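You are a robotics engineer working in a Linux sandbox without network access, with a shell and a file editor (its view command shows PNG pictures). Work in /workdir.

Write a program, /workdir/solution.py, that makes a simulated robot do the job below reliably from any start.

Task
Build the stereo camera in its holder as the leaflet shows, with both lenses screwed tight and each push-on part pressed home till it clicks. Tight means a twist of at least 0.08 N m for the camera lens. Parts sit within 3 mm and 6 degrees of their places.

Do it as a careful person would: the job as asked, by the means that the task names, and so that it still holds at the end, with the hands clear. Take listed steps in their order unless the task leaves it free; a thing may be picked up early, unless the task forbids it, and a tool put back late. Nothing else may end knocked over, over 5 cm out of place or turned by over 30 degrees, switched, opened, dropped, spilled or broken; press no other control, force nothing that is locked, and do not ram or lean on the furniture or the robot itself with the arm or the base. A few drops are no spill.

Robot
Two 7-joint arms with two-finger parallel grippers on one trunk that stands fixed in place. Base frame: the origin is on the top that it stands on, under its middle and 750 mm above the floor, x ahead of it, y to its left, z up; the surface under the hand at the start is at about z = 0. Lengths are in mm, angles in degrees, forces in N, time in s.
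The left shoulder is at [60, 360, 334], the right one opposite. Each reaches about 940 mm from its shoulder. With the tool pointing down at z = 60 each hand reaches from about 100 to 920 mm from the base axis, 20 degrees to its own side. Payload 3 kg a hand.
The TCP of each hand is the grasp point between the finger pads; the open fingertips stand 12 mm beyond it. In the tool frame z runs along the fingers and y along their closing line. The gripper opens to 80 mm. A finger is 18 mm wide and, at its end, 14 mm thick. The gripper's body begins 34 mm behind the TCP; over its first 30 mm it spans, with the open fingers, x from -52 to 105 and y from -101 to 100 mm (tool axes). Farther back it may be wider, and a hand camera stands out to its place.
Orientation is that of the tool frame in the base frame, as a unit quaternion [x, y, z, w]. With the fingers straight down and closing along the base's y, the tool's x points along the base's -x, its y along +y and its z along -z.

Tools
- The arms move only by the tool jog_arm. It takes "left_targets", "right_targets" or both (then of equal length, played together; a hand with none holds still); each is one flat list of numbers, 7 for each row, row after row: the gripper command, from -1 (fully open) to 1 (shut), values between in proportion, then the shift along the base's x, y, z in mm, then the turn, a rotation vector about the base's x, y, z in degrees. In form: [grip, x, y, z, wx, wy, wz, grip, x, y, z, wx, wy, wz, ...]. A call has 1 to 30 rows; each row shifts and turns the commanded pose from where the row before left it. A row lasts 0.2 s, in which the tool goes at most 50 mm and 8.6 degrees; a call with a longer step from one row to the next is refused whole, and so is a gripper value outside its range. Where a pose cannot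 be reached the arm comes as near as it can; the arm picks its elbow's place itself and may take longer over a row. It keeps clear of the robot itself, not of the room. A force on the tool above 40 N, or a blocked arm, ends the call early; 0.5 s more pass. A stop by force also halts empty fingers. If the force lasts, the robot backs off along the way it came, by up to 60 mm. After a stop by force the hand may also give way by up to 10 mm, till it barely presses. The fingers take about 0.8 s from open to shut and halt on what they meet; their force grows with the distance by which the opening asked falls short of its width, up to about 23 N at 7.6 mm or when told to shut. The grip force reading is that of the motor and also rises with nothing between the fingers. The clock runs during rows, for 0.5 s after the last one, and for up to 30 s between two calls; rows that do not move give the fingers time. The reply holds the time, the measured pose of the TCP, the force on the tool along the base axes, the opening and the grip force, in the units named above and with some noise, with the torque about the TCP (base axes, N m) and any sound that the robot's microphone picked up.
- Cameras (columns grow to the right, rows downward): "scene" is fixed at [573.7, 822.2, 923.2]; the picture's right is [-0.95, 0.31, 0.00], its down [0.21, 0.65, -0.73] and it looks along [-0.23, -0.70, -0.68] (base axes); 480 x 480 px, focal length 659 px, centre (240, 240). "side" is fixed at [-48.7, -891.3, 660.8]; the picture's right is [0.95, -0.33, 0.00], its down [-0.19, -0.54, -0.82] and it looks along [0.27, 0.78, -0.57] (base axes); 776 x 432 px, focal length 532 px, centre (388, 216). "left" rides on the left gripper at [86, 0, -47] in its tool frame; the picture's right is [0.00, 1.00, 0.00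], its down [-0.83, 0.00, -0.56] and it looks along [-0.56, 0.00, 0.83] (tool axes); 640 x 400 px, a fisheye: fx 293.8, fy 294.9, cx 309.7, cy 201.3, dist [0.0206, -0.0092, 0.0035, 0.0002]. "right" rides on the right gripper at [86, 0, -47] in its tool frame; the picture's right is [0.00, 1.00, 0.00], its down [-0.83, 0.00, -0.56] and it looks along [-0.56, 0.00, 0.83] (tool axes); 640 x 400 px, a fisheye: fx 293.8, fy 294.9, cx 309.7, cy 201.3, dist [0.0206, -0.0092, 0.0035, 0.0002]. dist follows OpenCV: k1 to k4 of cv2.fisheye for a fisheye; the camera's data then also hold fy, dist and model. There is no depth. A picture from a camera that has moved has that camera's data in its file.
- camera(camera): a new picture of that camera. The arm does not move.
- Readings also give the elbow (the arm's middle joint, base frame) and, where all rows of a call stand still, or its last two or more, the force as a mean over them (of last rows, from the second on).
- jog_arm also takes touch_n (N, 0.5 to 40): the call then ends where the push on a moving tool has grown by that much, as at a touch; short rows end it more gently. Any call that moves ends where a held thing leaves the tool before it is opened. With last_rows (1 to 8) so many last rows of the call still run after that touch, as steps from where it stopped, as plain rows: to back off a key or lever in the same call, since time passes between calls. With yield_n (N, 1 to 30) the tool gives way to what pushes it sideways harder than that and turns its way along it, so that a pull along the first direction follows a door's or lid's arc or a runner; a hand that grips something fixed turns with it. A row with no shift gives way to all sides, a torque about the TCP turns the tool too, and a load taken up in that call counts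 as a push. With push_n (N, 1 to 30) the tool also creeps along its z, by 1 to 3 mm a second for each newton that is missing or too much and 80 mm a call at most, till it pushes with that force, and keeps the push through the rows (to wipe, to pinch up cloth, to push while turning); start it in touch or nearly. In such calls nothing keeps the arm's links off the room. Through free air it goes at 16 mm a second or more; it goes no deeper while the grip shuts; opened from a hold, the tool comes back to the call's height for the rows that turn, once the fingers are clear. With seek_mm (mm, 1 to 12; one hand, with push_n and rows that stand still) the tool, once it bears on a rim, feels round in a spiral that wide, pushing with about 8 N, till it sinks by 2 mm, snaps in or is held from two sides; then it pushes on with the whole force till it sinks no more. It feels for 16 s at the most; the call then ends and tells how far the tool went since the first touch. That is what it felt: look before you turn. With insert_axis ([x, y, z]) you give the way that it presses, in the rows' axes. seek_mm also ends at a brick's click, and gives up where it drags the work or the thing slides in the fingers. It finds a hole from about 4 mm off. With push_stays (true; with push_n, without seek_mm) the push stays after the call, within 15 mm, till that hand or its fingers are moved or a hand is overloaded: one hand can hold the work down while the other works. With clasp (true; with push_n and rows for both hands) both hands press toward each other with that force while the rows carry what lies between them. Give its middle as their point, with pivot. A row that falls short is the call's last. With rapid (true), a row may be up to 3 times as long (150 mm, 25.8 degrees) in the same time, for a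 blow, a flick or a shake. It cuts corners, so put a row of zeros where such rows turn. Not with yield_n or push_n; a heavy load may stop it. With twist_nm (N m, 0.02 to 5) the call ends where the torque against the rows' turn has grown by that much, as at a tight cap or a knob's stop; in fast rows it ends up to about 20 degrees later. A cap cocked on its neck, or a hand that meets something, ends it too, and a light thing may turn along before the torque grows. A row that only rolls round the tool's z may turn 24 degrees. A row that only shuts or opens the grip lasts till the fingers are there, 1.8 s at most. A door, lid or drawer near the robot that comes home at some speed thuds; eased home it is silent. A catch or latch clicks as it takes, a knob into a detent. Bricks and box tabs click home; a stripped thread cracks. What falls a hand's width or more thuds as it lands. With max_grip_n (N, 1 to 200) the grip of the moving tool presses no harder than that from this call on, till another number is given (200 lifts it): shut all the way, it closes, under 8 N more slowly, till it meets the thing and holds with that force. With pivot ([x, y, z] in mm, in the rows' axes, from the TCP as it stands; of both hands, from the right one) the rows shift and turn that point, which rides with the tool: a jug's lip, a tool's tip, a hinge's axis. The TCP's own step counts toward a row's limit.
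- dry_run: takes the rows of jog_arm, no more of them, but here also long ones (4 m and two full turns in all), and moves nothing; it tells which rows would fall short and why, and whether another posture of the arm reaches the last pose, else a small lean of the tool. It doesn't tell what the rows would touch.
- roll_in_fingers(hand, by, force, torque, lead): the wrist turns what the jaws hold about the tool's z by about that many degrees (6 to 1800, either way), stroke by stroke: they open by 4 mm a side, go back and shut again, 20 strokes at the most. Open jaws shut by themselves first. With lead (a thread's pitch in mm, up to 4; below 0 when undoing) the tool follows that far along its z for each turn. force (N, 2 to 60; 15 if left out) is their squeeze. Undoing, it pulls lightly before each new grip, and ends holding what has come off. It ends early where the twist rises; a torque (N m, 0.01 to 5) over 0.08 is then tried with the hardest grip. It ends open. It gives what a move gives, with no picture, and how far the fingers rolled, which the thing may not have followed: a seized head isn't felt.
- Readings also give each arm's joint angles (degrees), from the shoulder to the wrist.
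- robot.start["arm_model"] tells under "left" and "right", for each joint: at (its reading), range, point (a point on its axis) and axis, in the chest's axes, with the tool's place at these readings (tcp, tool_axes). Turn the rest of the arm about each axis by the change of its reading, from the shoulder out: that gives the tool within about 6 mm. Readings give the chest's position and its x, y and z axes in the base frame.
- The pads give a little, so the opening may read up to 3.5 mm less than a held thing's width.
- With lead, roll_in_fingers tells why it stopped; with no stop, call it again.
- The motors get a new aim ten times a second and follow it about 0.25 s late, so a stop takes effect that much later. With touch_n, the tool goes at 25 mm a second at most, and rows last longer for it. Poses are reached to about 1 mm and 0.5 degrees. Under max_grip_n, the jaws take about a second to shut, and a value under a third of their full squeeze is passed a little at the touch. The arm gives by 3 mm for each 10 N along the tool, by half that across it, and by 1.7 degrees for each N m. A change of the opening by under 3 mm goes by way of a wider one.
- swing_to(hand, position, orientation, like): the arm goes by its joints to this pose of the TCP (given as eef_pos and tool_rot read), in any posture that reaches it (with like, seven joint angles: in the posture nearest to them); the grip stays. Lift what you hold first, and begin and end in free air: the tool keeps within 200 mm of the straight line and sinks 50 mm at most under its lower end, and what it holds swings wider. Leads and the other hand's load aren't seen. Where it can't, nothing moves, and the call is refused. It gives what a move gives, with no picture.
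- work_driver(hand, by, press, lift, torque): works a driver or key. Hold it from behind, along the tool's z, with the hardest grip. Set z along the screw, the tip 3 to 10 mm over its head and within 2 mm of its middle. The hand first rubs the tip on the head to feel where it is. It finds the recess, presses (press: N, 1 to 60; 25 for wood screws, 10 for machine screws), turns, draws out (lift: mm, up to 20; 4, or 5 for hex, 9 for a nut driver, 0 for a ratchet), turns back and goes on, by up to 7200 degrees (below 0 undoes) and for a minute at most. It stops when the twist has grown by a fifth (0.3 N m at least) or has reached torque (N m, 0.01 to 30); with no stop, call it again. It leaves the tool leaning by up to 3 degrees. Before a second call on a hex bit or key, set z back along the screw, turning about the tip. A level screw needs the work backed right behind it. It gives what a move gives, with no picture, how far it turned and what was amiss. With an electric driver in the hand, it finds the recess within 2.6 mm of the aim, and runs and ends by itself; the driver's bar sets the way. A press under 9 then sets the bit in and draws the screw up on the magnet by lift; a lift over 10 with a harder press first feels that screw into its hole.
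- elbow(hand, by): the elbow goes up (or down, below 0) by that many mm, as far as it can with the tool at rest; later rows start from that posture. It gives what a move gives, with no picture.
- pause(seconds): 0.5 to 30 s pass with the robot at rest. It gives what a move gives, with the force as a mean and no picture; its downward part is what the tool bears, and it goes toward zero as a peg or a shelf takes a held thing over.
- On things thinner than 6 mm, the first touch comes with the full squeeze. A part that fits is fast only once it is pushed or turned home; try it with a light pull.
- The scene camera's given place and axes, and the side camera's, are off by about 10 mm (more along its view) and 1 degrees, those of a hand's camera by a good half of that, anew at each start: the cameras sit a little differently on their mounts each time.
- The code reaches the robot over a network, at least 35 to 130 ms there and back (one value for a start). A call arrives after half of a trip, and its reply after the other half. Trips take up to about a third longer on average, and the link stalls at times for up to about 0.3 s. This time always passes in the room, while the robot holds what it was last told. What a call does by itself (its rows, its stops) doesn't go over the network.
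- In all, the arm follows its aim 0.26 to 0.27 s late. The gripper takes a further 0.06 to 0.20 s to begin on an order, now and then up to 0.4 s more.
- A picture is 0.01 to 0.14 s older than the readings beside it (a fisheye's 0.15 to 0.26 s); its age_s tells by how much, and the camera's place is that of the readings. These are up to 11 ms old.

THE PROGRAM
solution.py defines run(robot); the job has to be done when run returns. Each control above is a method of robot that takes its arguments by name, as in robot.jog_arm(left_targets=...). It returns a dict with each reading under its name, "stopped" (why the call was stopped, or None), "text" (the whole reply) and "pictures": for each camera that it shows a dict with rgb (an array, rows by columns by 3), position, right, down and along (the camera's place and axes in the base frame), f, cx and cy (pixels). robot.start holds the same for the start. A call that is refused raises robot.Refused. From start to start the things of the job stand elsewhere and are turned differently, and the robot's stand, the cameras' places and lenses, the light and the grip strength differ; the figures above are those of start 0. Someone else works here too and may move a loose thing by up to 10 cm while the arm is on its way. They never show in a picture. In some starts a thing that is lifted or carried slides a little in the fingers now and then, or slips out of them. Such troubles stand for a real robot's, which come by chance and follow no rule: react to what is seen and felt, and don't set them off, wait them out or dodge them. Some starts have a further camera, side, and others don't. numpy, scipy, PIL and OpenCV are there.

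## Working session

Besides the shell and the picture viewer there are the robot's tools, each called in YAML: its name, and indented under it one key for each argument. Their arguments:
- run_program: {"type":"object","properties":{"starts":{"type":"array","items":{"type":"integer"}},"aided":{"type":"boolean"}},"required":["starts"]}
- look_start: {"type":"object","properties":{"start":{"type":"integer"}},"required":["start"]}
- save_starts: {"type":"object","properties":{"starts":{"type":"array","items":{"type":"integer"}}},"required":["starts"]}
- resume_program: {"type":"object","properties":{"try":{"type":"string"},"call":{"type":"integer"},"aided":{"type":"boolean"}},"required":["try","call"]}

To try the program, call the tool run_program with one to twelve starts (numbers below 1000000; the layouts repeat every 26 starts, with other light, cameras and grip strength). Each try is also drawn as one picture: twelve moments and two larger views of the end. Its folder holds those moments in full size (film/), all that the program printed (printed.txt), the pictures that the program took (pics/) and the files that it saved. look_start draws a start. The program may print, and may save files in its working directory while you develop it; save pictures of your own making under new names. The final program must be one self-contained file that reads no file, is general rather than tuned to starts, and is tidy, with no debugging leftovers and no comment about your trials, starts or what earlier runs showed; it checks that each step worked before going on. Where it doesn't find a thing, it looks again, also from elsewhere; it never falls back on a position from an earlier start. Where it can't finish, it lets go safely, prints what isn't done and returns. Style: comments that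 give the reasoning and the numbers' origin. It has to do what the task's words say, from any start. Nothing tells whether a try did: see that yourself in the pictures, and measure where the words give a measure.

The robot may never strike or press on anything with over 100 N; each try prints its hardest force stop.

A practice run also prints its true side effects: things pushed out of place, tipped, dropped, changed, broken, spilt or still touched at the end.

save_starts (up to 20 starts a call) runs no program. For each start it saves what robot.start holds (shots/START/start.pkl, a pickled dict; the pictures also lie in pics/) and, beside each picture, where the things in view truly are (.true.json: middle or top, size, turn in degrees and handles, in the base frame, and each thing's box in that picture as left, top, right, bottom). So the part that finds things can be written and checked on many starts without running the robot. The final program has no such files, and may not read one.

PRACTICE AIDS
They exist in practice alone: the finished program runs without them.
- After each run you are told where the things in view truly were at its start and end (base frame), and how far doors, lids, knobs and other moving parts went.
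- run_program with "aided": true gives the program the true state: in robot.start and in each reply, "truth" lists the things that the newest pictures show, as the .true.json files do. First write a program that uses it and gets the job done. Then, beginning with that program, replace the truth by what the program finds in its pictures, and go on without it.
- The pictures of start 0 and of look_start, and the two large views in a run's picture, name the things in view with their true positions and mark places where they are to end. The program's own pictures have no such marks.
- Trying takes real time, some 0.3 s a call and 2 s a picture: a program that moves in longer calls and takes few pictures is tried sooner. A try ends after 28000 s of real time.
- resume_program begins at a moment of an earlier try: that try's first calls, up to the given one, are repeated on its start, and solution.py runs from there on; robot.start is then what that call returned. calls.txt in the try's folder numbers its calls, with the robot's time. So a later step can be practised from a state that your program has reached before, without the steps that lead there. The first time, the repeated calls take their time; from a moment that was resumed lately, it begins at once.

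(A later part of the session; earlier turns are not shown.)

View /workdir/v/m.png

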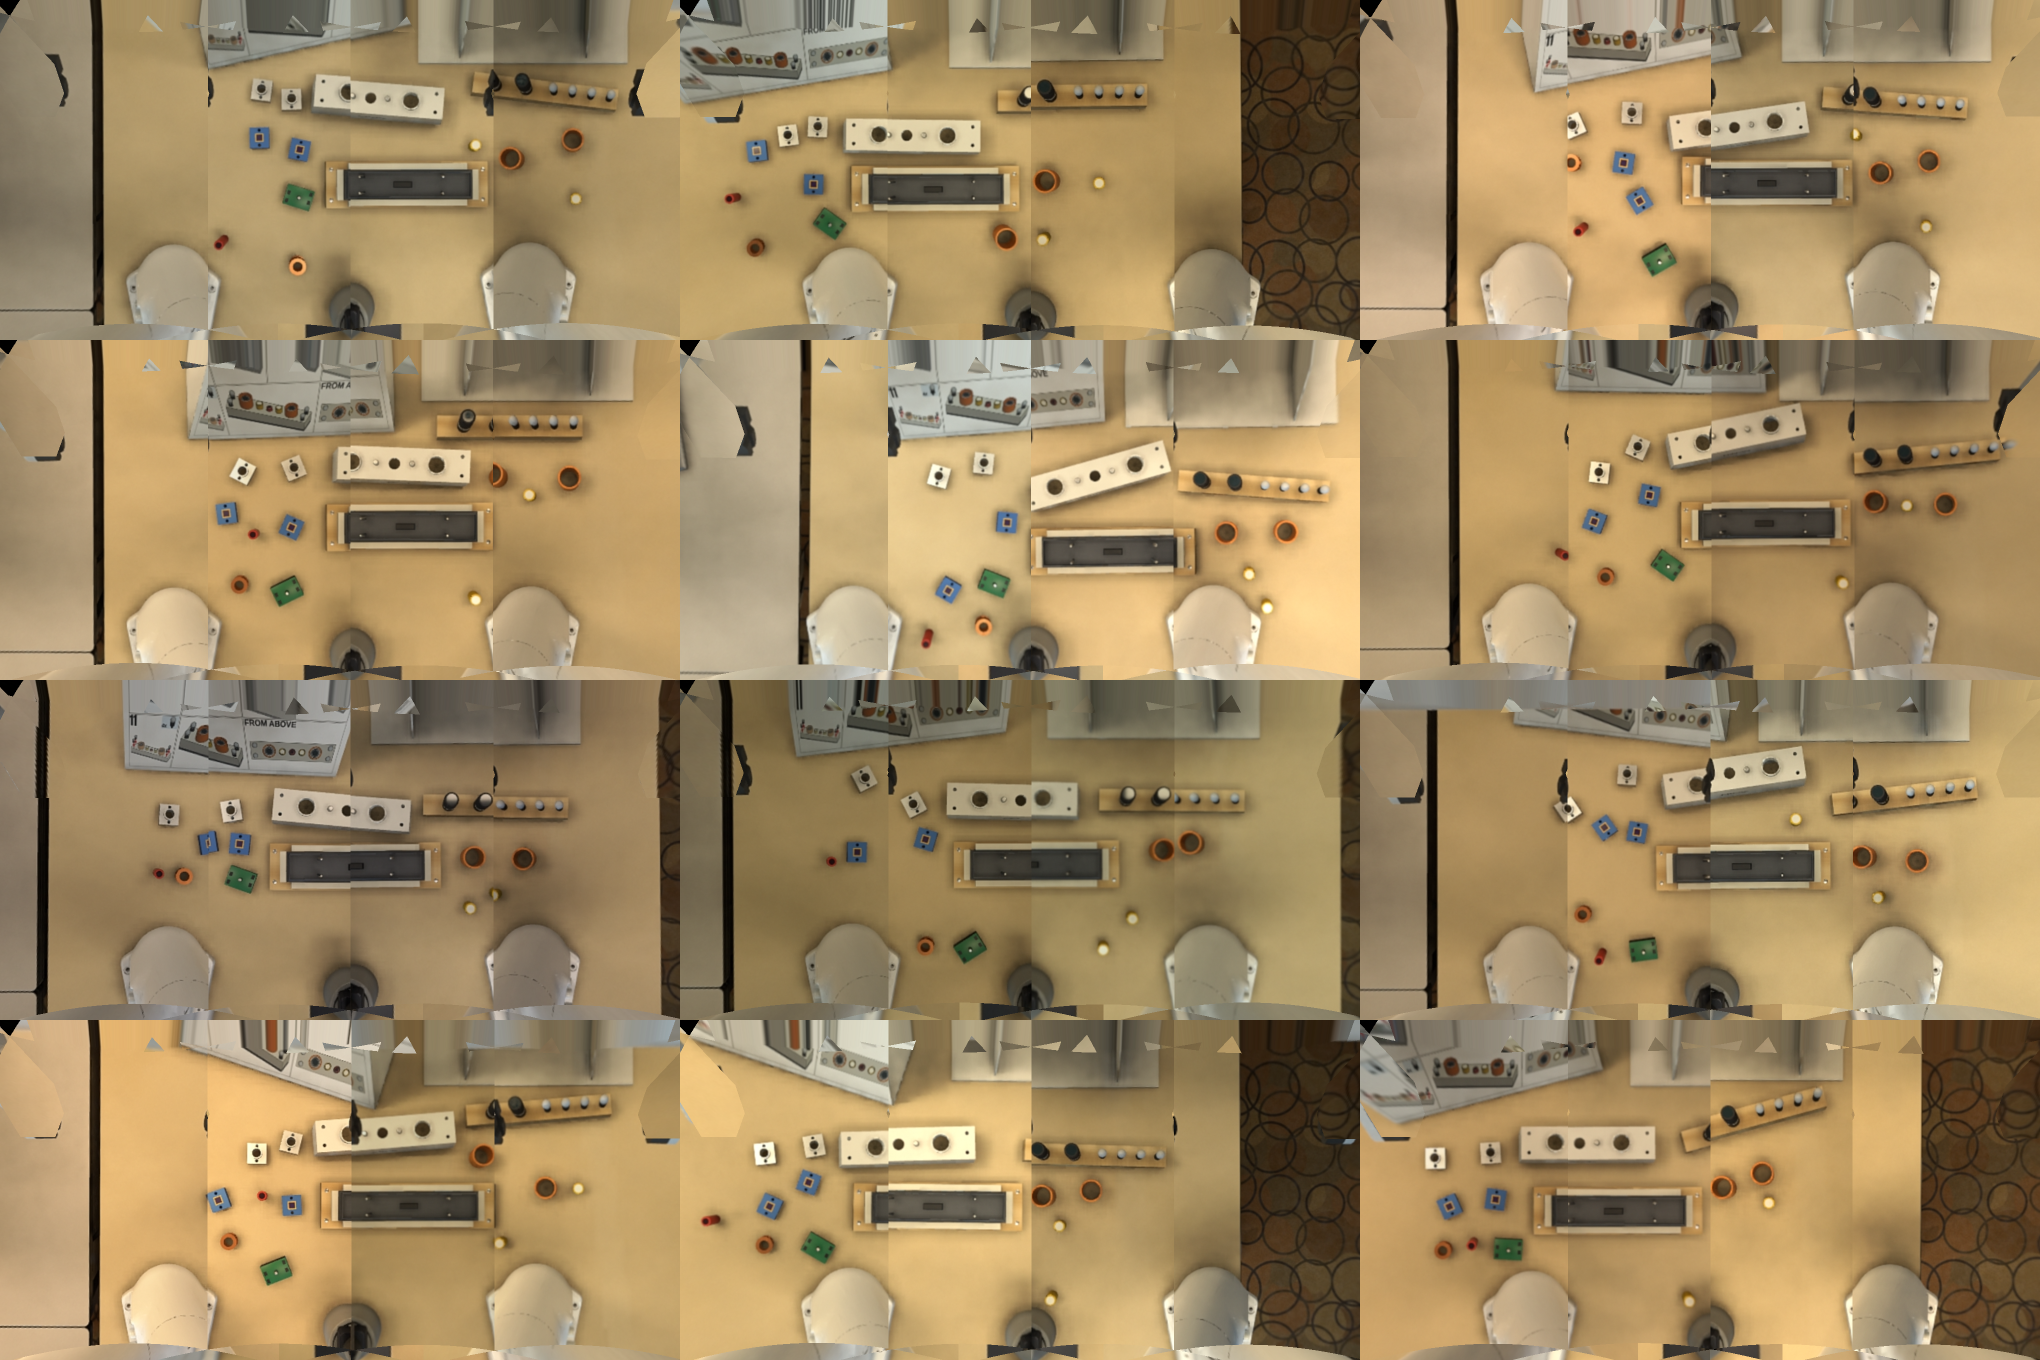

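```bash
cd /workdir; ls -la . src dev; cat src/10_geometry.py src/20_shapes.py src/25_parts.py
```

```text
.:
total 64
drwxr-xr-x  9 agent agent  4096 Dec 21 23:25 .
drwxr-xr-x 22 root  root   4096 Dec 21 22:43 ..
drwxr-xr-x  2 agent agent  4096 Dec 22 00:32 dev
drwxr-xr-x  2 agent agent  4096 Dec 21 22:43 pics
drwxr-xr-x 36 agent agent  4096 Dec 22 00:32 runs
drwxr-xr-x 28 agent agent  4096 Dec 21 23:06 shots
-rw-r--r--  1 agent agent 26001 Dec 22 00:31 solution.py
drwxr-xr-x  2 agent agent  4096 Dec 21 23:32 src
drwxr-xr-x  3 agent agent  4096 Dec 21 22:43 start0
drwxr-xr-x  2 agent agent  4096 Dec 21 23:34 v

dev:
total 80
drwxr-xr-x 2 agent agent 4096 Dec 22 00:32 .
drwxr-xr-x 9 agent agent 4096 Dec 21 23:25 ..
-rw-r--r-- 1 agent agent 2317 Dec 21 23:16 base.py
-rw-r--r-- 1 agent agent 1590 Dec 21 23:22 cam0.py
-rw-r--r-- 1 agent agent  812 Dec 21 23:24 crop.py
-rw-r--r-- 1 agent agent 1699 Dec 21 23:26 dims.py
-rw-r--r-- 1 agent agent 6428 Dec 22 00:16 exp.py
-rwxr-xr-x 1 agent agent   44 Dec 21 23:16 last.sh
-rw-r--r-- 1 agent agent 1082 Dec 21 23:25 lib.py
-rwxr-xr-x 1 agent agent  104 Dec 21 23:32 mk.sh
-rw-r--r-- 1 agent agent  702 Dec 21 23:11 mont.py
-rw-r--r-- 1 agent agent  293 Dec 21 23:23 mount0.pkl
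-rw-r--r-- 1 agent agent  882 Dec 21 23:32 ov.py
-rw-r--r-- 1 agent agent 2679 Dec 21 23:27 par0.pkl
-rw-r--r-- 1 agent agent 4148 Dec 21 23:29 par1.pkl
-rw-r--r-- 1 agent agent 1123 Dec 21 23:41 t1.py
-rw-r--r-- 1 agent agent  902 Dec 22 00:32 t2.py
-rw-r--r-- 1 agent agent  380 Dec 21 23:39 truth.py

src:
total 36
drwxr-xr-x 2 agent agent 4096 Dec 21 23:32 .
drwxr-xr-x 9 agent agent 4096 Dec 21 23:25 ..
-rw-r--r-- 1 agent agent 1821 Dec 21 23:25 10_geometry.py
-rw-r--r-- 1 agent agent 5546 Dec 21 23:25 20_shapes.py
-rw-r--r-- 1 agent agent 2358 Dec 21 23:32 25_parts.py
-rw-r--r-- 1 agent agent 9076 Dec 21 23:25 30_vision.py
import math
import re

import cv2
import numpy as np
from scipy.spatial.transform import Rotation


# ---------------------------------------------------------------------------------------------
# Poses (4 x 4 matrices; mm and degrees throughout)
# ---------------------------------------------------------------------------------------------

def pose(x=0.0, y=0.0, z=0.0, rx=0.0, ry=0.0, rz=0.0):
    """A shift, and a turn given as a rotation vector."""
    m = np.eye(4)
    m[:3, :3] = cv2.Rodrigues(np.radians(np.array([rx, ry, rz], float)))[0]
    m[:3, 3] = x, y, z
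    return m


def inverse(m):
    out = np.eye(4)
    out[:3, :3] = m[:3, :3].T
    out[:3, 3] = -m[:3, :3].T @ m[:3, 3]
    return out


def carry(m, points):
    return np.asarray(points, float) @ m[:3, :3].T + m[:3, 3]


def shifted(m, x=0.0, y=0.0, z=0.0):
    """The same pose, moved along the base axes."""
    out = m.copy()
    out[:3, 3] += x, y, z
    return out


def turn_between(a, b):
    """The rotation vector, about the base axes, that takes pose a to pose b."""
    return Rotation.from_matrix(b[:3, :3] @ a[:3, :3].T).as_rotvec(degrees=True)


def yaw_of(m):
    """The heading of a pose, read from its y axis, which a tool pointing down shares with the base."""
    return math.degrees(math.atan2(-m[0, 1], m[1, 1]))


def lean_of(m):
    return math.degrees(math.acos(min(1.0, abs(m[2, 2]))))


def wrap(angle, period=360.0):
    return (angle + period / 2) % period - period / 2


def apart(a, b):
    """The distance between two poses, seen from above."""
    return math.hypot(a[0, 3] - b[0, 3], a[1, 3] - b[1, 3])


def tool_down(x, y, z, yaw=0.0, tip=0.0):
    """Fingers down; at yaw 0 the camera trails toward the robot. A tip points it more steeply down."""
    return pose(x, y, z, rz=yaw) @ pose(ry=180.0 + tip)


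# ---------------------------------------------------------------------------------------------
# Shapes: a few solids and the edges that a picture shows of them
# ---------------------------------------------------------------------------------------------

class Shape:
    """Built up by chained calls. The origin is the middle of the underside, z is up."""

    def __init__(self, spacing=2.0):
        self.spacing = spacing          # between two sample points on an edge
        self.boxes, self.drums, self.balls, self.outlined_drums = [], [], [], []
        self.points, self.tangents = np.zeros((0, 3)), np.zeros((0, 3))

    def _add(self, points, tangents):
        self.points = np.vstack([self.points, points])
        self.tangents = np.vstack([self.tangents, tangents])
        return self

    def line(self, a, b):
        a, b = np.array(a, float), np.array(b, float)
        length = np.linalg.norm(b - a)
        count = max(1, int(length / self.spacing - 0.37))
        along = (np.arange(count) + 1.0) / (count + 1.0)
        return self._add(a + along[:, None] * (b - a), np.tile((b - a) / length, (count, 1)))

    def frame(self, length, width, z, x=0.0, y=0.0):
        corners = [(x + i * length / 2, y + j * width / 2, z) for i, j in ((1, 1), (-1, 1), (-1, -1), (1, -1))]
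        for k in range(4):
            self.line(corners[k - 1], corners[k])
        return self

    def ring(self, diameter, z, x=0.0, y=0.0):
        count = max(8, 4 * int(diameter * math.pi / self.spacing / 4 + 0.5))
        angle = (np.arange(count) + 0.5) * 2 * math.pi / count
        c, s, zero = np.cos(angle), np.sin(angle), np.zeros(count)
        return self._add(np.c_[x + c * diameter / 2, y + s * diameter / 2, zero + z], np.c_[-s, c, zero])

    def box(self, length, width, low, high, x=0.0, y=0.0, edges="top sides foot"):
        self.boxes.append([(x - length / 2, y - width / 2, low), (x + length / 2, y + width / 2, high)])
        if "top" in edges:
            self.frame(length, width, high, x, y)
        if "foot" in edges:
            self.frame(length, width, low, x, y)
        if "sides" in edges:
            for cx in (x - length / 2, x + length / 2):
                for cy in (y - width / 2, y + width / 2):
                    self.line((cx, cy, low), (cx, cy, high))
        return self

    def drum(self, diameter, low, high, x=0.0, y=0.0, edges="top sides foot"):
        self.drums.append((x, y, diameter / 2, low, high))
        if "top" in edges:
            self.ring(diameter, high, x, y)
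        if "foot" in edges:
            self.ring(diameter, low, x, y)
        if "sides" in edges:
            self.outlined_drums.append(self.drums[-1])
        return self

    def ball(self, diameter, z):
        self.balls.append((z, diameter / 2))
        return self

    def edges(self, eye):
        """Sample points and their tangents, with the outlines that round solids have from the eye."""
        points, tangents = [self.points], [self.tangents]
        for x, y, radius, low, high in self.outlined_drums:
            distance = math.hypot(eye[0] - x, eye[1] - y)
            if distance > 1.5 * radius:
                count = max(1, int((high - low) / self.spacing - 0.37))
                z = low + (high - low) * (np.arange(count) + 1.0) / (count + 1.0)
                for side in (1, -1):
                    angle = math.atan2(eye[1] - y, eye[0] - x) + side * math.acos(radius / distance)
                    points.append(np.c_[0 * z + x + radius * math.cos(angle), 0 * z + y + radius * math.sin(angle), z])
                    tangents.append(np.tile([0.0, 0.0, 1.0], (count, 1)))
        for z, radius in self.balls:
            sight = eye - (0.0, 0.0, z)
            distance = np.linalg.norm(sight)
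            u, v = np.linalg.svd(sight[None])[2][1:]
            angle = np.linspace(0, 2 * math.pi, 32, endpoint=False)[:, None]
            sine = radius / distance
            points.append((0.0, 0.0, z) + sight * sine ** 2
                          + radius * math.sqrt(1 - sine ** 2) * (u * np.cos(angle) + v * np.sin(angle)))
            tangents.append(v * np.cos(angle) - u * np.sin(angle))
        return np.vstack(points), np.vstack(tangents)

    def hides(self, points, eye, grow=-0.25):
        """Which points have a solid between them and the eye. Solids are shrunk a little by default,
        so that none hides its own edges."""
        way = eye - points
        way[np.abs(way) < 1e-9] = 1e-9
        hidden = np.zeros(len(points), bool)
        for low, high in self.boxes:
            a, b = (np.subtract(low, grow) - points) / way, (np.add(high, grow) - points) / way
            hidden |= np.maximum(np.minimum(a, b).max(1), 0) < np.minimum(np.maximum(a, b).min(1), 1)
        flat = (way[:, :2] ** 2).sum(1)
        for x, y, radius, low, high in self.drums:
            a, b = (low - grow - points[:, 2]) / way[:, 2], (high + grow - points[:, 2]) / way[:, 2]
            first, last = np.maximum(np.minimum(a, b), 0), np.minimum(np.maximum(a, b), 1)
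            off = points[:, :2] - (x, y)
            nearest = np.clip(-(off * way[:, :2]).sum(1) / flat, first, last)
            hidden |= (first < last) & (np.linalg.norm(off + nearest[:, None] * way[:, :2], axis=1) < radius + grow)
        for z, radius in self.balls:
            off = points - (0.0, 0.0, z)
            nearest = np.clip(-(off * way).sum(1) / (way ** 2).sum(1), 0, 1)
            hidden |= np.linalg.norm(off + nearest[:, None] * way, axis=1) < radius + grow
        return hidden


def holder_shape():
    """The screwed-down board, its four fences and the camera's base plate; origin on the table."""
    shape = Shape(3.0).box(270, 58, 12, 19.5, edges="top").frame(258.4, 46.1, 26.8).frame(258.4, 46.1, 19.6)
    shape.box(34.4, 10.1, 20, 26.3, edges="top").frame(35.8, 11.7, 19.6)
    for i in (1, -1):
        shape.box(250.8, 11.7, 12, 16.6, y=35.5 * i, edges="top").box(11.6, 58.7, 12, 16.6, x=141.6 * i, edges="top")
        shape.box(264, 3, 20, 26.8, y=24.55 * i, edges="").box(3, 52, 20, 26.8, x=130.7 * i, edges="")
        for j in (1, -1):
            shape.drum(5, 20, 45, 75 * i, 14.5 * j, edges="sides").ring(7.2, 12.5, 157.3 * i, 29.5 * j)
    return shape


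def processor_shape():
    shape = Shape().box(53.7, 39.7, 0, 11.4).drum(7.9, 11.4, 18.5, edges="sides foot").ring(5, 19.5)
    for i in (1, -1):
        shape.frame(6.1, 8.1, 11.4, 21 * i, 12 * i).frame(6.1, 8.1, 11.4, 21 * i, -4 * i)
    return shape


def sensor_shape():
    shape = Shape().box(37.8, 39.9, 0, 10.7).frame(16.3, 16.3, 10.7).frame(11.6, 11.6, 10.7)
    return shape.ring(5.9, 10.7, y=14.5).ring(5.9, 10.7, y=-14.5)


def mount_shape():
    shape = Shape().box(38, 40, 0, 11.4).drum(21.5, 11.4, 16.6, edges="top foot").ring(17.1, 16.6)
    return shape.ring(5.9, 11.4, y=14.5).ring(5.9, 11.4, y=-14.5)


def lens_shape():
    shape = Shape(1.5).drum(16, 0, 8, edges="sides foot").drum(25.7, 8.3, 41.3)
    return shape.ring(25.7, 19.6).ring(25.7, 22)


def marker_shape():
    return Shape(1.5).drum(5.6, 0, 10, edges="sides").drum(13.7, 10, 22, edges="sides foot").ball(15.8, 28.7)


def cover_shape():
    shape = Shape(3.0).box(270, 58, 0, 35.8).ring(20.4, 35.8)
    for i in (1, -1):
        shape.drum(34, 35.8, 39.6, 75 * i, edges="top foot").ring(29.1, 39.6, 75 * i)
        shape.drum(10, 35.8, 41.7, 32 * i, edges="sides foot").ring(6.5, 43.2, 32 * i)
        shape.ring(6.4, 35.8, 121 * i, 17).ring(6.4, 35.8, 121 * i, -17)
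    return shape


SHAPES = dict(processor=processor_shape(), sensor=sensor_shape(), mount=mount_shape(), lens=lens_shape(), marker=marker_shape(), cover=cover_shape(),
    projector=Shape(1.5).drum(17.6, 0, 32.8).ring(11.6, 34.1), sink=Shape().drum(31.9, 0, 13.8).ring(19, 13.8),
    lamp=Shape(1.5).drum(21.8, 0, 17.1).ring(16, 18.1), hood=Shape().drum(41.7, 0, 29.8).ring(35.4, 29.8))
HOLDER = holder_shape()
```

```bash
cd /workdir; cat src/30_vision.py; cat dev/lib.py dev/exp.py dev/mk.sh dev/truth.py dev/t2.py dev/mont.py dev/last.sh
```

```text
# ---------------------------------------------------------------------------------------------
# Pictures, and fitting shapes to them
# ---------------------------------------------------------------------------------------------

# The hand camera in the tool frame, as the robot's description gives it (34.25 degrees of slant).
CAMERA_IN_TOOL = pose(86.0, 0.0, -47.0, ry=-34.25) @ pose(rz=90.0)
FISHEYE_FIELD = 60.0        # degrees off the axis; the picture's corners are black from about 62 on
EDGE_CONTRAST = 2.5         # grey levels per pixel that count as an edge, above the grain


def finger_shape(opening):
    """What the fingers hide, in the tool frame: the pads and the links that slant away above them."""
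    shape = Shape()
    for side in (1, -1):
        shape.box(18, 15, -13, 12, y=side * (opening / 2 + 7.5), edges="")
        shape.box(22, 40, -45, -7, y=side * (opening / 2 + 23), edges="")
    return shape


class Shot:
    """One picture of a hand camera."""

    def __init__(self, picture, opening, mount):
        self.rgb = np.ascontiguousarray(picture["rgb"])
        self.focal = np.array([picture["f"], picture["fy"]])
        self.centre = np.array([picture["cx"], picture["cy"]])
        self.dist = np.array(picture["dist"])
        u, _, vt = np.linalg.svd(np.array([picture["right"], picture["down"], picture["along"]]).T)
        stated = np.eye(4)
        stated[:3, :3], stated[:3, 3] = u @ vt, picture["position"]
        # The stated place follows the tool exactly; only the camera's seat on the tool is off.
        self.tool = stated @ inverse(CAMERA_IN_TOOL)
        self.mount = mount
        self.fingers = finger_shape(opening)
        # Brightness and two colour differences, scaled so that the exposure doesn't matter.
        smooth = cv2.GaussianBlur(self.rgb.astype(np.float32), (0, 0), 0.7)
        smooth *= 170.0 / max(60.0, np.percentile(smooth[::4, ::4].mean(2), 80))
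        self.tones = smooth @ np.float32([[0.33, 0.7, -0.4], [0.34, -0.7, -0.4], [0.33, 0.0, 0.8]])

    @property
    def camera(self):
        return self.tool @ self.mount

    def _spread(self, angle):
        k, square = self.dist, angle * angle
        return 1 + square * (k[0] + square * (k[1] + square * (k[2] + square * k[3])))

    def pixels(self, points):
        """Where points, given in the camera's frame, fall in the picture."""
        radius = np.hypot(points[..., 0], points[..., 1]) + 1e-9
        angle = np.arctan2(radius, points[..., 2])
        return points[..., :2] * (angle * self._spread(angle) / radius)[..., None] * self.focal + self.centre

    def project(self, points):
        return self.pixels(carry(inverse(self.camera), points))

    def rays(self, pixels):
        """The directions, in the base frame, that pixels look along."""
        flat = (np.asarray(pixels, float) - self.centre) / self.focal
        reach = np.linalg.norm(flat, axis=-1) + 1e-9
        angle = reach
        for _ in range(4):
            angle = reach / self._spread(angle)
        rays = np.concatenate([flat * (np.sin(angle) / reach)[..., None], np.cos(angle)[..., None]], -1)
        return rays @ self.camera[:3, :3].T

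    def at_height(self, pixels, z):
        rays, eye = self.rays(pixels), self.camera[:3, 3]
        return eye + rays * ((z - eye[2]) / np.minimum(rays[..., 2], -1e-3))[..., None]

    def shows(self, pixels, margin=4):
        rows, columns = self.rgb.shape[:2]
        x, y = pixels[..., 0], pixels[..., 1]
        round_part = np.linalg.norm((pixels - self.centre) / self.focal, axis=-1) < math.radians(FISHEYE_FIELD)
        return round_part & (x > margin) & (x < columns - 1 - margin) & (y > margin) & (y < rows - 1 - margin)


def sample(image, pixels):
    """The image at an array of pixel places (two leading axes), interpolated."""
    return cv2.remap(image, np.ascontiguousarray(pixels, np.float32), None, cv2.INTER_LINEAR,
                     borderMode=cv2.BORDER_REPLICATE)


class Sighting:
    """A shape as one picture should show it. Screens are (shape, pose) pairs that may stand before it."""

    def __init__(self, shot, shape, screens=()):
        self.shot, self.shape, self.screens = shot, shape, screens

    def unhidden(self, points, seen):
        """Which of the shape's points the camera sees, with the shape at pose `seen` in its frame."""
        shot = self.shot
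        in_camera = carry(seen, points)
        free = shot.shows(shot.pixels(in_camera)) & ~self.shape.hides(points, inverse(seen)[:3, 3])
        free &= ~shot.fingers.hides(carry(shot.mount, in_camera), shot.mount[:3, 3], 0.5)
        for shape, place in self.screens:
            to_screen = inverse(place) @ shot.camera
            free &= ~shape.hides(carry(to_screen, in_camera), to_screen[:3, 3], 0.3)
        return free

    def outline(self, seen):
        """The visible edge points, their pixels and their normals in the picture."""
        points, tangents = self.shape.edges(inverse(seen)[:3, 3])
        free = self.unhidden(points, seen)
        points, tangents = points[free], tangents[free]
        pixels = self.shot.pixels(carry(seen, points))
        along = self.shot.pixels(carry(seen, points + 0.1 * tangents)) - pixels
        along /= np.linalg.norm(along, axis=1, keepdims=True) + 1e-9
        return points, pixels, np.c_[-along[:, 1], along[:, 0]]

    def match(self, seen, reach):
        """For each edge point, the picture's edge within `reach` pixels across it, and a weight."""
        points, pixels, normals = self.outline(seen)
        if not len(points):
            return points, pixels, normals, np.zeros(0)
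        steps = np.arange(-reach - 1.0, reach + 1.01, 0.5)
        across = pixels[:, None] + steps[None, :, None] * normals[:, None]
        along = np.c_[normals[:, 1], -normals[:, 0]][:, None]
        profile = sum(sample(self.shot.tones, across + k * along) for k in (-1.0, 0.0, 1.0)) / 3
        slope = np.linalg.norm(profile[:, 2:] - profile[:, :-2], axis=2)
        before, here, after, steps = slope[:, :-2], slope[:, 1:-1], slope[:, 2:], steps[2:-2]
        peak = (here >= before) & (here > after) & (here > EDGE_CONTRAST)
        # Near edges are preferred to strong ones, or a bold neighbour would draw the fit away.
        best = np.argmax(peak * np.sqrt(here) * np.exp(-(steps / reach) ** 2), axis=1)
        pick = np.arange(len(points)), best
        bend = np.minimum(before[pick] - 2 * here[pick] + after[pick], -1e-6)
        offset = steps[best] + 0.25 * np.clip((before[pick] - after[pick]) / bend, -1, 1)
        return points, pixels + offset[:, None] * normals, normals, peak[pick] * np.minimum(here[pick] / 10.0, 1.0)

    def search(self, seen, trials, blur):
        """How well the outline lies on the picture's edges after each trial move (in the shape's frame)."""
        points, pixels, normals = self.outline(seen)
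        if len(points) < 8:
            return np.zeros(len(trials))
        stride = 1 + len(points) // 160
        points, normals = points[::stride], normals[::stride].astype(np.float32)
        moves = seen @ trials
        pixels = self.shot.pixels(points @ moves[:, :3, :3].transpose(0, 2, 1) + moves[:, None, :3, 3])
        tones = cv2.GaussianBlur(self.shot.tones, (0, 0), blur)
        step = np.linalg.norm(sample(tones, pixels + blur * normals) - sample(tones, pixels - blur * normals), axis=2)
        return (step / (step + 20.0) * self.shot.shows(pixels)).mean(1)


def fit(sightings, seen_at, spread, reaches=(4.0, 3.0, 2.0, 1.5)):
    """Finds the unknowns that lay all outlines on the pictures' edges.

    seen_at(unknowns) gives each sighting's pose in its camera's frame. The unknowns start at 0 and are
    expected within `spread`. Returns them, the share of the visible edge points that found an edge,
    and their standard errors.
    """
    unknowns, prior = np.zeros(len(spread)), np.diag(1.0 / np.square(spread))
    for reach in reaches:
        matches = [s.match(seen, reach) for s, seen in zip(sightings, seen_at(unknowns))]
        strength = np.concatenate([m[3] for m in matches])
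        if len(strength) < 8:
            return unknowns, 0.0, np.array(spread, float)

        def misses(values):
            return np.concatenate([((s.shot.pixels(carry(seen, points)) - found) * normals).sum(1) for
                                   s, seen, (points, found, normals, _) in zip(sightings, seen_at(values), matches)])

        miss = misses(unknowns)
        slopes = np.array([(misses(unknowns + step) - miss) / 0.01 for step in 0.01 * np.eye(len(spread))]).T
        change = np.zeros(len(spread))
        for _ in range(6):
            weight = strength / (1 + ((miss + slopes @ change) / (0.3 * reach)) ** 2)
            normal = slopes.T @ (slopes * weight[:, None]) + prior
            change = -np.linalg.solve(normal, slopes.T @ (weight * miss) + prior @ unknowns)
        unknowns = unknowns + change
    share = np.mean((strength > 0) & (np.abs(miss + slopes @ change) < 1.0))
    return unknowns, float(share), np.sqrt(np.diag(np.linalg.inv(normal)))


import glob, pickle, json, sys, os
for _f in sorted(glob.glob('/workdir/src/[0-8]*.py')):
    exec(compile(open(_f).read(), _f, 'exec'))
np.set_printoptions(suppress=True, precision=2, linewidth=200)
def grid(ims,cols,f):
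    ims=list(ims)
    while len(ims)%cols: ims.append(np.zeros_like(ims[0]))
    cv2.imwrite(f,np.vstack([np.hstack(ims[i:i+cols]) for i in range(0,len(ims),cols)])[:,:,::-1])
def overlay(s,seen,n=380,label='',pad=12,gamma=.75):
    pts,found,nor,w=s.match(seen,1.5); px=s.shot.pixels(carry(seen,pts))
    if len(px)==0: return np.zeros((n,n,3),np.uint8)
    c=(px.min(0)+px.max(0))/2; size=(px.max(0)-px.min(0)).max()+2*pad; k=n/size
    A=np.array([[-k,0,n/2+k*c[0]],[0,-k,n/2+k*c[1]]])
    im=cv2.warpAffine(s.shot.rgb,A,(n,n),flags=cv2.INTER_CUBIC); im=(255*(im/255.)**gamma).astype(np.uint8)
    for p,f,ww in zip(px,found,w):
        q=A@[*p,1]; ok=ww>0 and np.linalg.norm(p-f)<1
        cv2.circle(im,(int(q[0]*16),int(q[1]*16)),20,(0,255,0) if ok else (255,0,255),-1,cv2.LINE_AA,4)
    cv2.putText(im,label,(3,n-6),0,.45,(255,255,255),1)
    return im
import pickle
np.set_printoptions(suppress=True, precision=2, linewidth=200)
PAR=pickle.load(open('/workdir/dev/par1.pkl','rb'))
exec(open('/workdir/dev/ov.py').read())
IMS=[]
NAMES=dict(processor='processor',projector='projector',sink='sink',sensor='sensor',mount='mount',lens='camera lens',cover='cover',lamp='lamp',hood='hood',marker='marker')
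def short(t):
    return ' | '.join(l[:(75 if l.startswith("stopped in") else 300)] for l in t.split('\n') if not re.match(r'(left|right)_(eef|tool|contact|moment|grip|joint|elbow)|chest|time|stops so far|(left|right) joints allow',l))
class Arm:
    def __init__(s, robot, name):
        s.r=robot; s.n=name; s.last=robot.start; s.g=1-s.last[name+'_grip_width']/40 if s.last[name+'_grip_force']<3 else 1.
        s.g=max(-1,s.g)
        s.bias=np.array([-.4,.27,-.28] if name=='left' else [1.1,1.6,.13])
        s.mount=CAMERA_IN_TOOL@pose(*[PAR[f'm{name}{i}'] for i in range(6)])
        s.off=np.zeros(3) if name=='left' else np.array([PAR['b0'],PAR['b1'],PAR['b2']])
        s.aim=s.tool
        s.H=shifted(pose(PAR['H.x'],PAR['H.y'],0,rz=PAR['H.a']),*s.off)
    @property
    def tool(s):
        m=np.eye(4); m[:3,:3]=Rotation.from_quat(s.last[s.n+'_tool_rot']).as_matrix(); m[:3,3]=np.array(s.last[s.n+'_eef_pos'])+s.bias; return m
    @property
    def width(s): return s.last[s.n+'_grip_width']
    def say(s,tag,ref=None):
        l=s.last; t=s.tool
        e=''
        if ref is not None: e='err %s %s'%(t[:3,3]-ref[:3,3],turn_between(ref,t))
        print(tag,'t%.1f'%l['time'],t[:3,3],e,'F',l[s.n+'_contact_force'],'M',l[s.n+'_moment'],'w',s.width,l[s.n+'_grip_force'],'##',short(re.sub(('right' if s.n=='left' else 'left')+'_mean.*','time',l['text'])))
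    def jog(s, rows, **kw):
        s.last=s.r.jog_arm(**{s.n+'_targets':[float(v) for r in rows for v in r]}, **kw)
        for r in rows:
            p=s.aim[:3,3]+r[1:4]; s.aim=pose(0,0,0,*r[4:7])@s.aim; s.aim[:3,3]=p
        if s.last['stopped'] or 'push_n' in kw or 'yield_n' in kw or 'short' in s.last['text']:
            s.aim=s.tool
            if 'short' in s.last['text']: raise Exception('SHORT '+short(s.last['text']))
        return s.last
    def by(s,d,w=(0,0,0),step=40.,rstep=8.,tail=0,**kw):
        d=np.array(d,float); w=np.array(w,float)
        n=max(1,int(np.ceil(max(np.linalg.norm(d)/step,np.linalg.norm(w)/rstep))))
        rows=[[s.g,*(d/n),*(w/n)]]*n+[[s.g,0,0,0,0,0,0]]*tail
        for i in range(0,len(rows),30):
            s.jog(rows[i:i+30],**kw)
            if s.last['stopped']: break
        return s.last
    def go(s,T,**kw): return s.by(T[:3,3]-s.aim[:3,3],turn_between(s.aim,T),**kw)
    def fine(s,T,tol=.5,n=6,gain=.8,verbose=False):
        for i in range(n):
            e=T[:3,3]-s.tool[:3,3]; w=turn_between(s.tool,T)
            if verbose: s.say('  fine',T)
            if np.hypot(*e[:2])<tol and abs(e[2])<1 and np.linalg.norm(w)<.6: break
            s.by(gain*e,gain*w)
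    def grip(s,w,**kw):
        s.g=1-w/40.
        return s.jog([[s.g,0,0,0,0,0,0]],**kw)
    def shot(s):
        r=s.r.camera(camera=s.n); s.truth=r.get('truth'); return Shot(r['pictures'][s.n],s.width,s.mount)
    def show(s,sg,seen,label):
        IMS.append(overlay(sg,seen,380,label,pad=30)); grid(IMS,5,'ov.png')
    def locate(s,kind,guess,sh=None):
        sh=sh or s.shot(); sg=Sighting(sh,SHAPES[kind]); C=inverse(sh.camera)
        u,q,e=fit([sg],lambda u:[C@guess@pose(u[0],u[1],0,rz=u[2])],[3,3,3],(6,4,3,2,1.5))
        P=guess@pose(u[0],u[1],0,rz=u[2]); print('locate',kind,u,'%.2f'%q,e); s.show(sg,C@P,'%s %.2f'%(kind,q)); return P
    def inhand(s,kind,G,sh=None):
        sh=sh or s.shot(); sg=Sighting(sh,SHAPES[kind]); C=inverse(sh.mount)
        u,q,e=fit([sg],lambda u:[C@pose(*u)@G],[2,1,.5,1,2,1],(6,4,3,2,1.5))
        G=pose(*u)@G; print('inhand',kind,u,'%.2f'%q,e); s.show(sg,C@G,'held %s %.2f'%(kind,q)); return G
    def pick(s,kind,x,y,z,yaw,h,w,lift=45,open_by=16,hover=45,zc=140,maxg=200,tip=0,back=0):
        s.g=1-min(80,w+open_by)/40
        s.go(shifted(s.aim,z=max(0,zc-s.aim[2,3])))
        D=lambda x,y,z: shifted(tool_down(x,y,z,yaw,tip),back*math.cos(math.radians(yaw)),back*math.sin(math.radians(yaw)))
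        s.go(D(x,y,zc))
        for k in range(3):
            s.go(D(x,y,z+h+hover),tail=2)
            sh=s.shot()
            t=min([t for t in s.truth if NAMES[kind] in t['name']],key=lambda t:np.hypot(t['centre'][0]-x,t['centre'][1]-y))
            far=np.hypot(t['centre'][0]-x,t['centre'][1]-y); x,y=t['centre'][:2]
            if far<8: break
            print('moved',far)
        P=shifted(pose(x,y,z,rz=t['yaw']),*s.off)
        P=s.locate(kind,P,sh)
        if kind in('processor','sensor','mount','cover'): yaw+=wrap(yaw_of(P)-yaw,90)
        T=D(P[0,3],P[1,3],z+h)
        top=min(SHAPES[kind].points[:,2].max()+16-h,hover)
        s.go(shifted(T,z=top)); s.fine(shifted(T,z=top),.8); s.by([0,0,-top],touch_n=8); s.say('at grasp',T)
        s.grip(0,max_grip_n=maxg); s.say('shut',T)
        G=inverse(s.tool)@P
        s.by([0,0,12],step=6); s.by([0,0,lift],tail=1); s.say('lifted')
        return G
    def push(s,n,T=None,rows=8,**kw):
        s.jog([[s.g,0,0,0,0,0,0]]*rows,push_n=n,**kw); s.say('push%g'%n,T)
    def release(s,w,up=60):
        s.grip(w); s.aim=s.tool; s.by([0,0,up],tail=1)
    def over(s,kind,G,seat,yaw,clear,z=140):
        "returns tool pose at the seat"
        def target(G):
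            P=s.H@pose(*seat)
            T=P@inverse(G)
            d=wrap(yaw-yaw_of(T),360)
            if kind in('processor','sensor','mount','cover'): d=0
            return P@pose(rz=d)@inverse(G)
        T=target(G)
        s.go(shifted(s.aim,z=max(0,z-s.aim[2,3]))); s.go(shifted(T,z=z-T[2,3])); s.go(shifted(T,z=clear+12),tail=2)
        G=s.inhand(kind,G); T=target(G)
        s.go(shifted(T,z=clear+5)); s.fine(shifted(T,z=clear+5),.8);  s.by([0,0,-3]); s.fine(shifted(T,z=clear+2),.5); s.say('over',T)
        return T,G
    def truth_of(s,name):
        print([(t['centre'],t['yaw'],t['tilt'],t['foot_top_z']) for t in (s.last.get('truth') or []) if name in t['name']])
def rows_of(start,poses):
    rows=[]
    for T in poses:
        rows+=[0,*(T[:3,3]-start[:3,3]),*turn_between(start,T)]; start=T
    return [float(v) for v in rows]
def sinkin(L,T,n=5,deep=3):
    for k in range(3):
        L.by([0,0,T[2,3]-deep-L.aim[2,3]],step=2,touch_n=n); L.say('touch',T)
        if L.tool[2,3]-T[2,3]<1.5: break
#!/bin/bash
cd /workdir; cat src/10_*.py src/20_*.py src/25_*.py src/30_*.py dev/exp.py - > solution.py
import json,glob,pickle,numpy as np
def things(s):
    seen={}
    for f in glob.glob(f'/workdir/shots/{s}/pics/*.true.json'):
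        d=json.load(open(f))
        for t in (d if isinstance(d,list) else d['things']): seen[(t['name'],tuple(t['centre']))]=t
    return [t for k,t in sorted(seen.items())]
def start(s): return pickle.load(open(f'/workdir/shots/{s}/start.pkl','rb'))
exec(open('/workdir/dev/lib.py').read())
def load(d):
    log,tr=pickle.load(open(d+'/log.pkl','rb'))
    return [Shot(l[2],l[3],CAMERA_IN_TOOL) for l in log if l[0]=='s'],tr
if __name__=='__main__':
    ims=[]
    X,Y=np.meshgrid(np.arange(620,-60,-1.),np.arange(700,-660,-1.),indexing='ij')
    P=np.stack([X,Y,0*X],-1)
    for d in sorted(glob.glob('runs/022_*'))[:12]:
        shots,tr=load(d)
        out=np.zeros(X.shape+(3,),np.uint8); best=np.full(X.shape,1e9)
        for sh in shots:
            px=sh.project(P.reshape(-1,3)).reshape(*X.shape,2)
            dist=np.abs(Y-sh.camera[1,3])+1e4*~sh.shows(px)+1e4*sh.fingers.hides(carry(inverse(sh.tool),P.reshape(-1,3)),sh.mount[:3,3],1).reshape(X.shape)
            m=dist<best; out[m]=sample(sh.rgb,px)[m]; best=np.minimum(best,dist)
        ims.append(cv2.resize(out,None,fx=.5,fy=.5,interpolation=cv2.INTER_AREA))
    grid(ims,3,'v/m.png')
import sys,cv2,numpy as np,glob
# mont.py out scale cols rot files...
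out,sc,cols,rot=sys.argv[1],float(sys.argv[2]),int(sys.argv[3]),int(sys.argv[4])
ims=[]
for f in sys.argv[5:]:
    im=cv2.imread(f)
    if rot: im=im[::-1,::-1].copy()
    im=cv2.resize(im,None,fx=sc,fy=sc,interpolation=cv2.INTER_CUBIC if sc>1 else cv2.INTER_AREA)
    cv2.putText(im,f.split('/')[-1][:-4],(5,18),0,0.55,(0,255,255),1)
    ims.append(im)
h=max(i.shape[0] for i in ims); w=max(i.shape[1] for i in ims)
ims=[cv2.copyMakeBorder(i,0,h-i.shape[0],0,w-i.shape[1],0) for i in ims]
while len(ims)%cols: ims.append(np.zeros_like(ims[0]))
cv2.imwrite(out,np.vstack([np.hstack(ims[i:i+cols]) for i in range(0,len(ims),cols)]))
#!/bin/bash
ls -d /workdir/runs/* | tail -1
```

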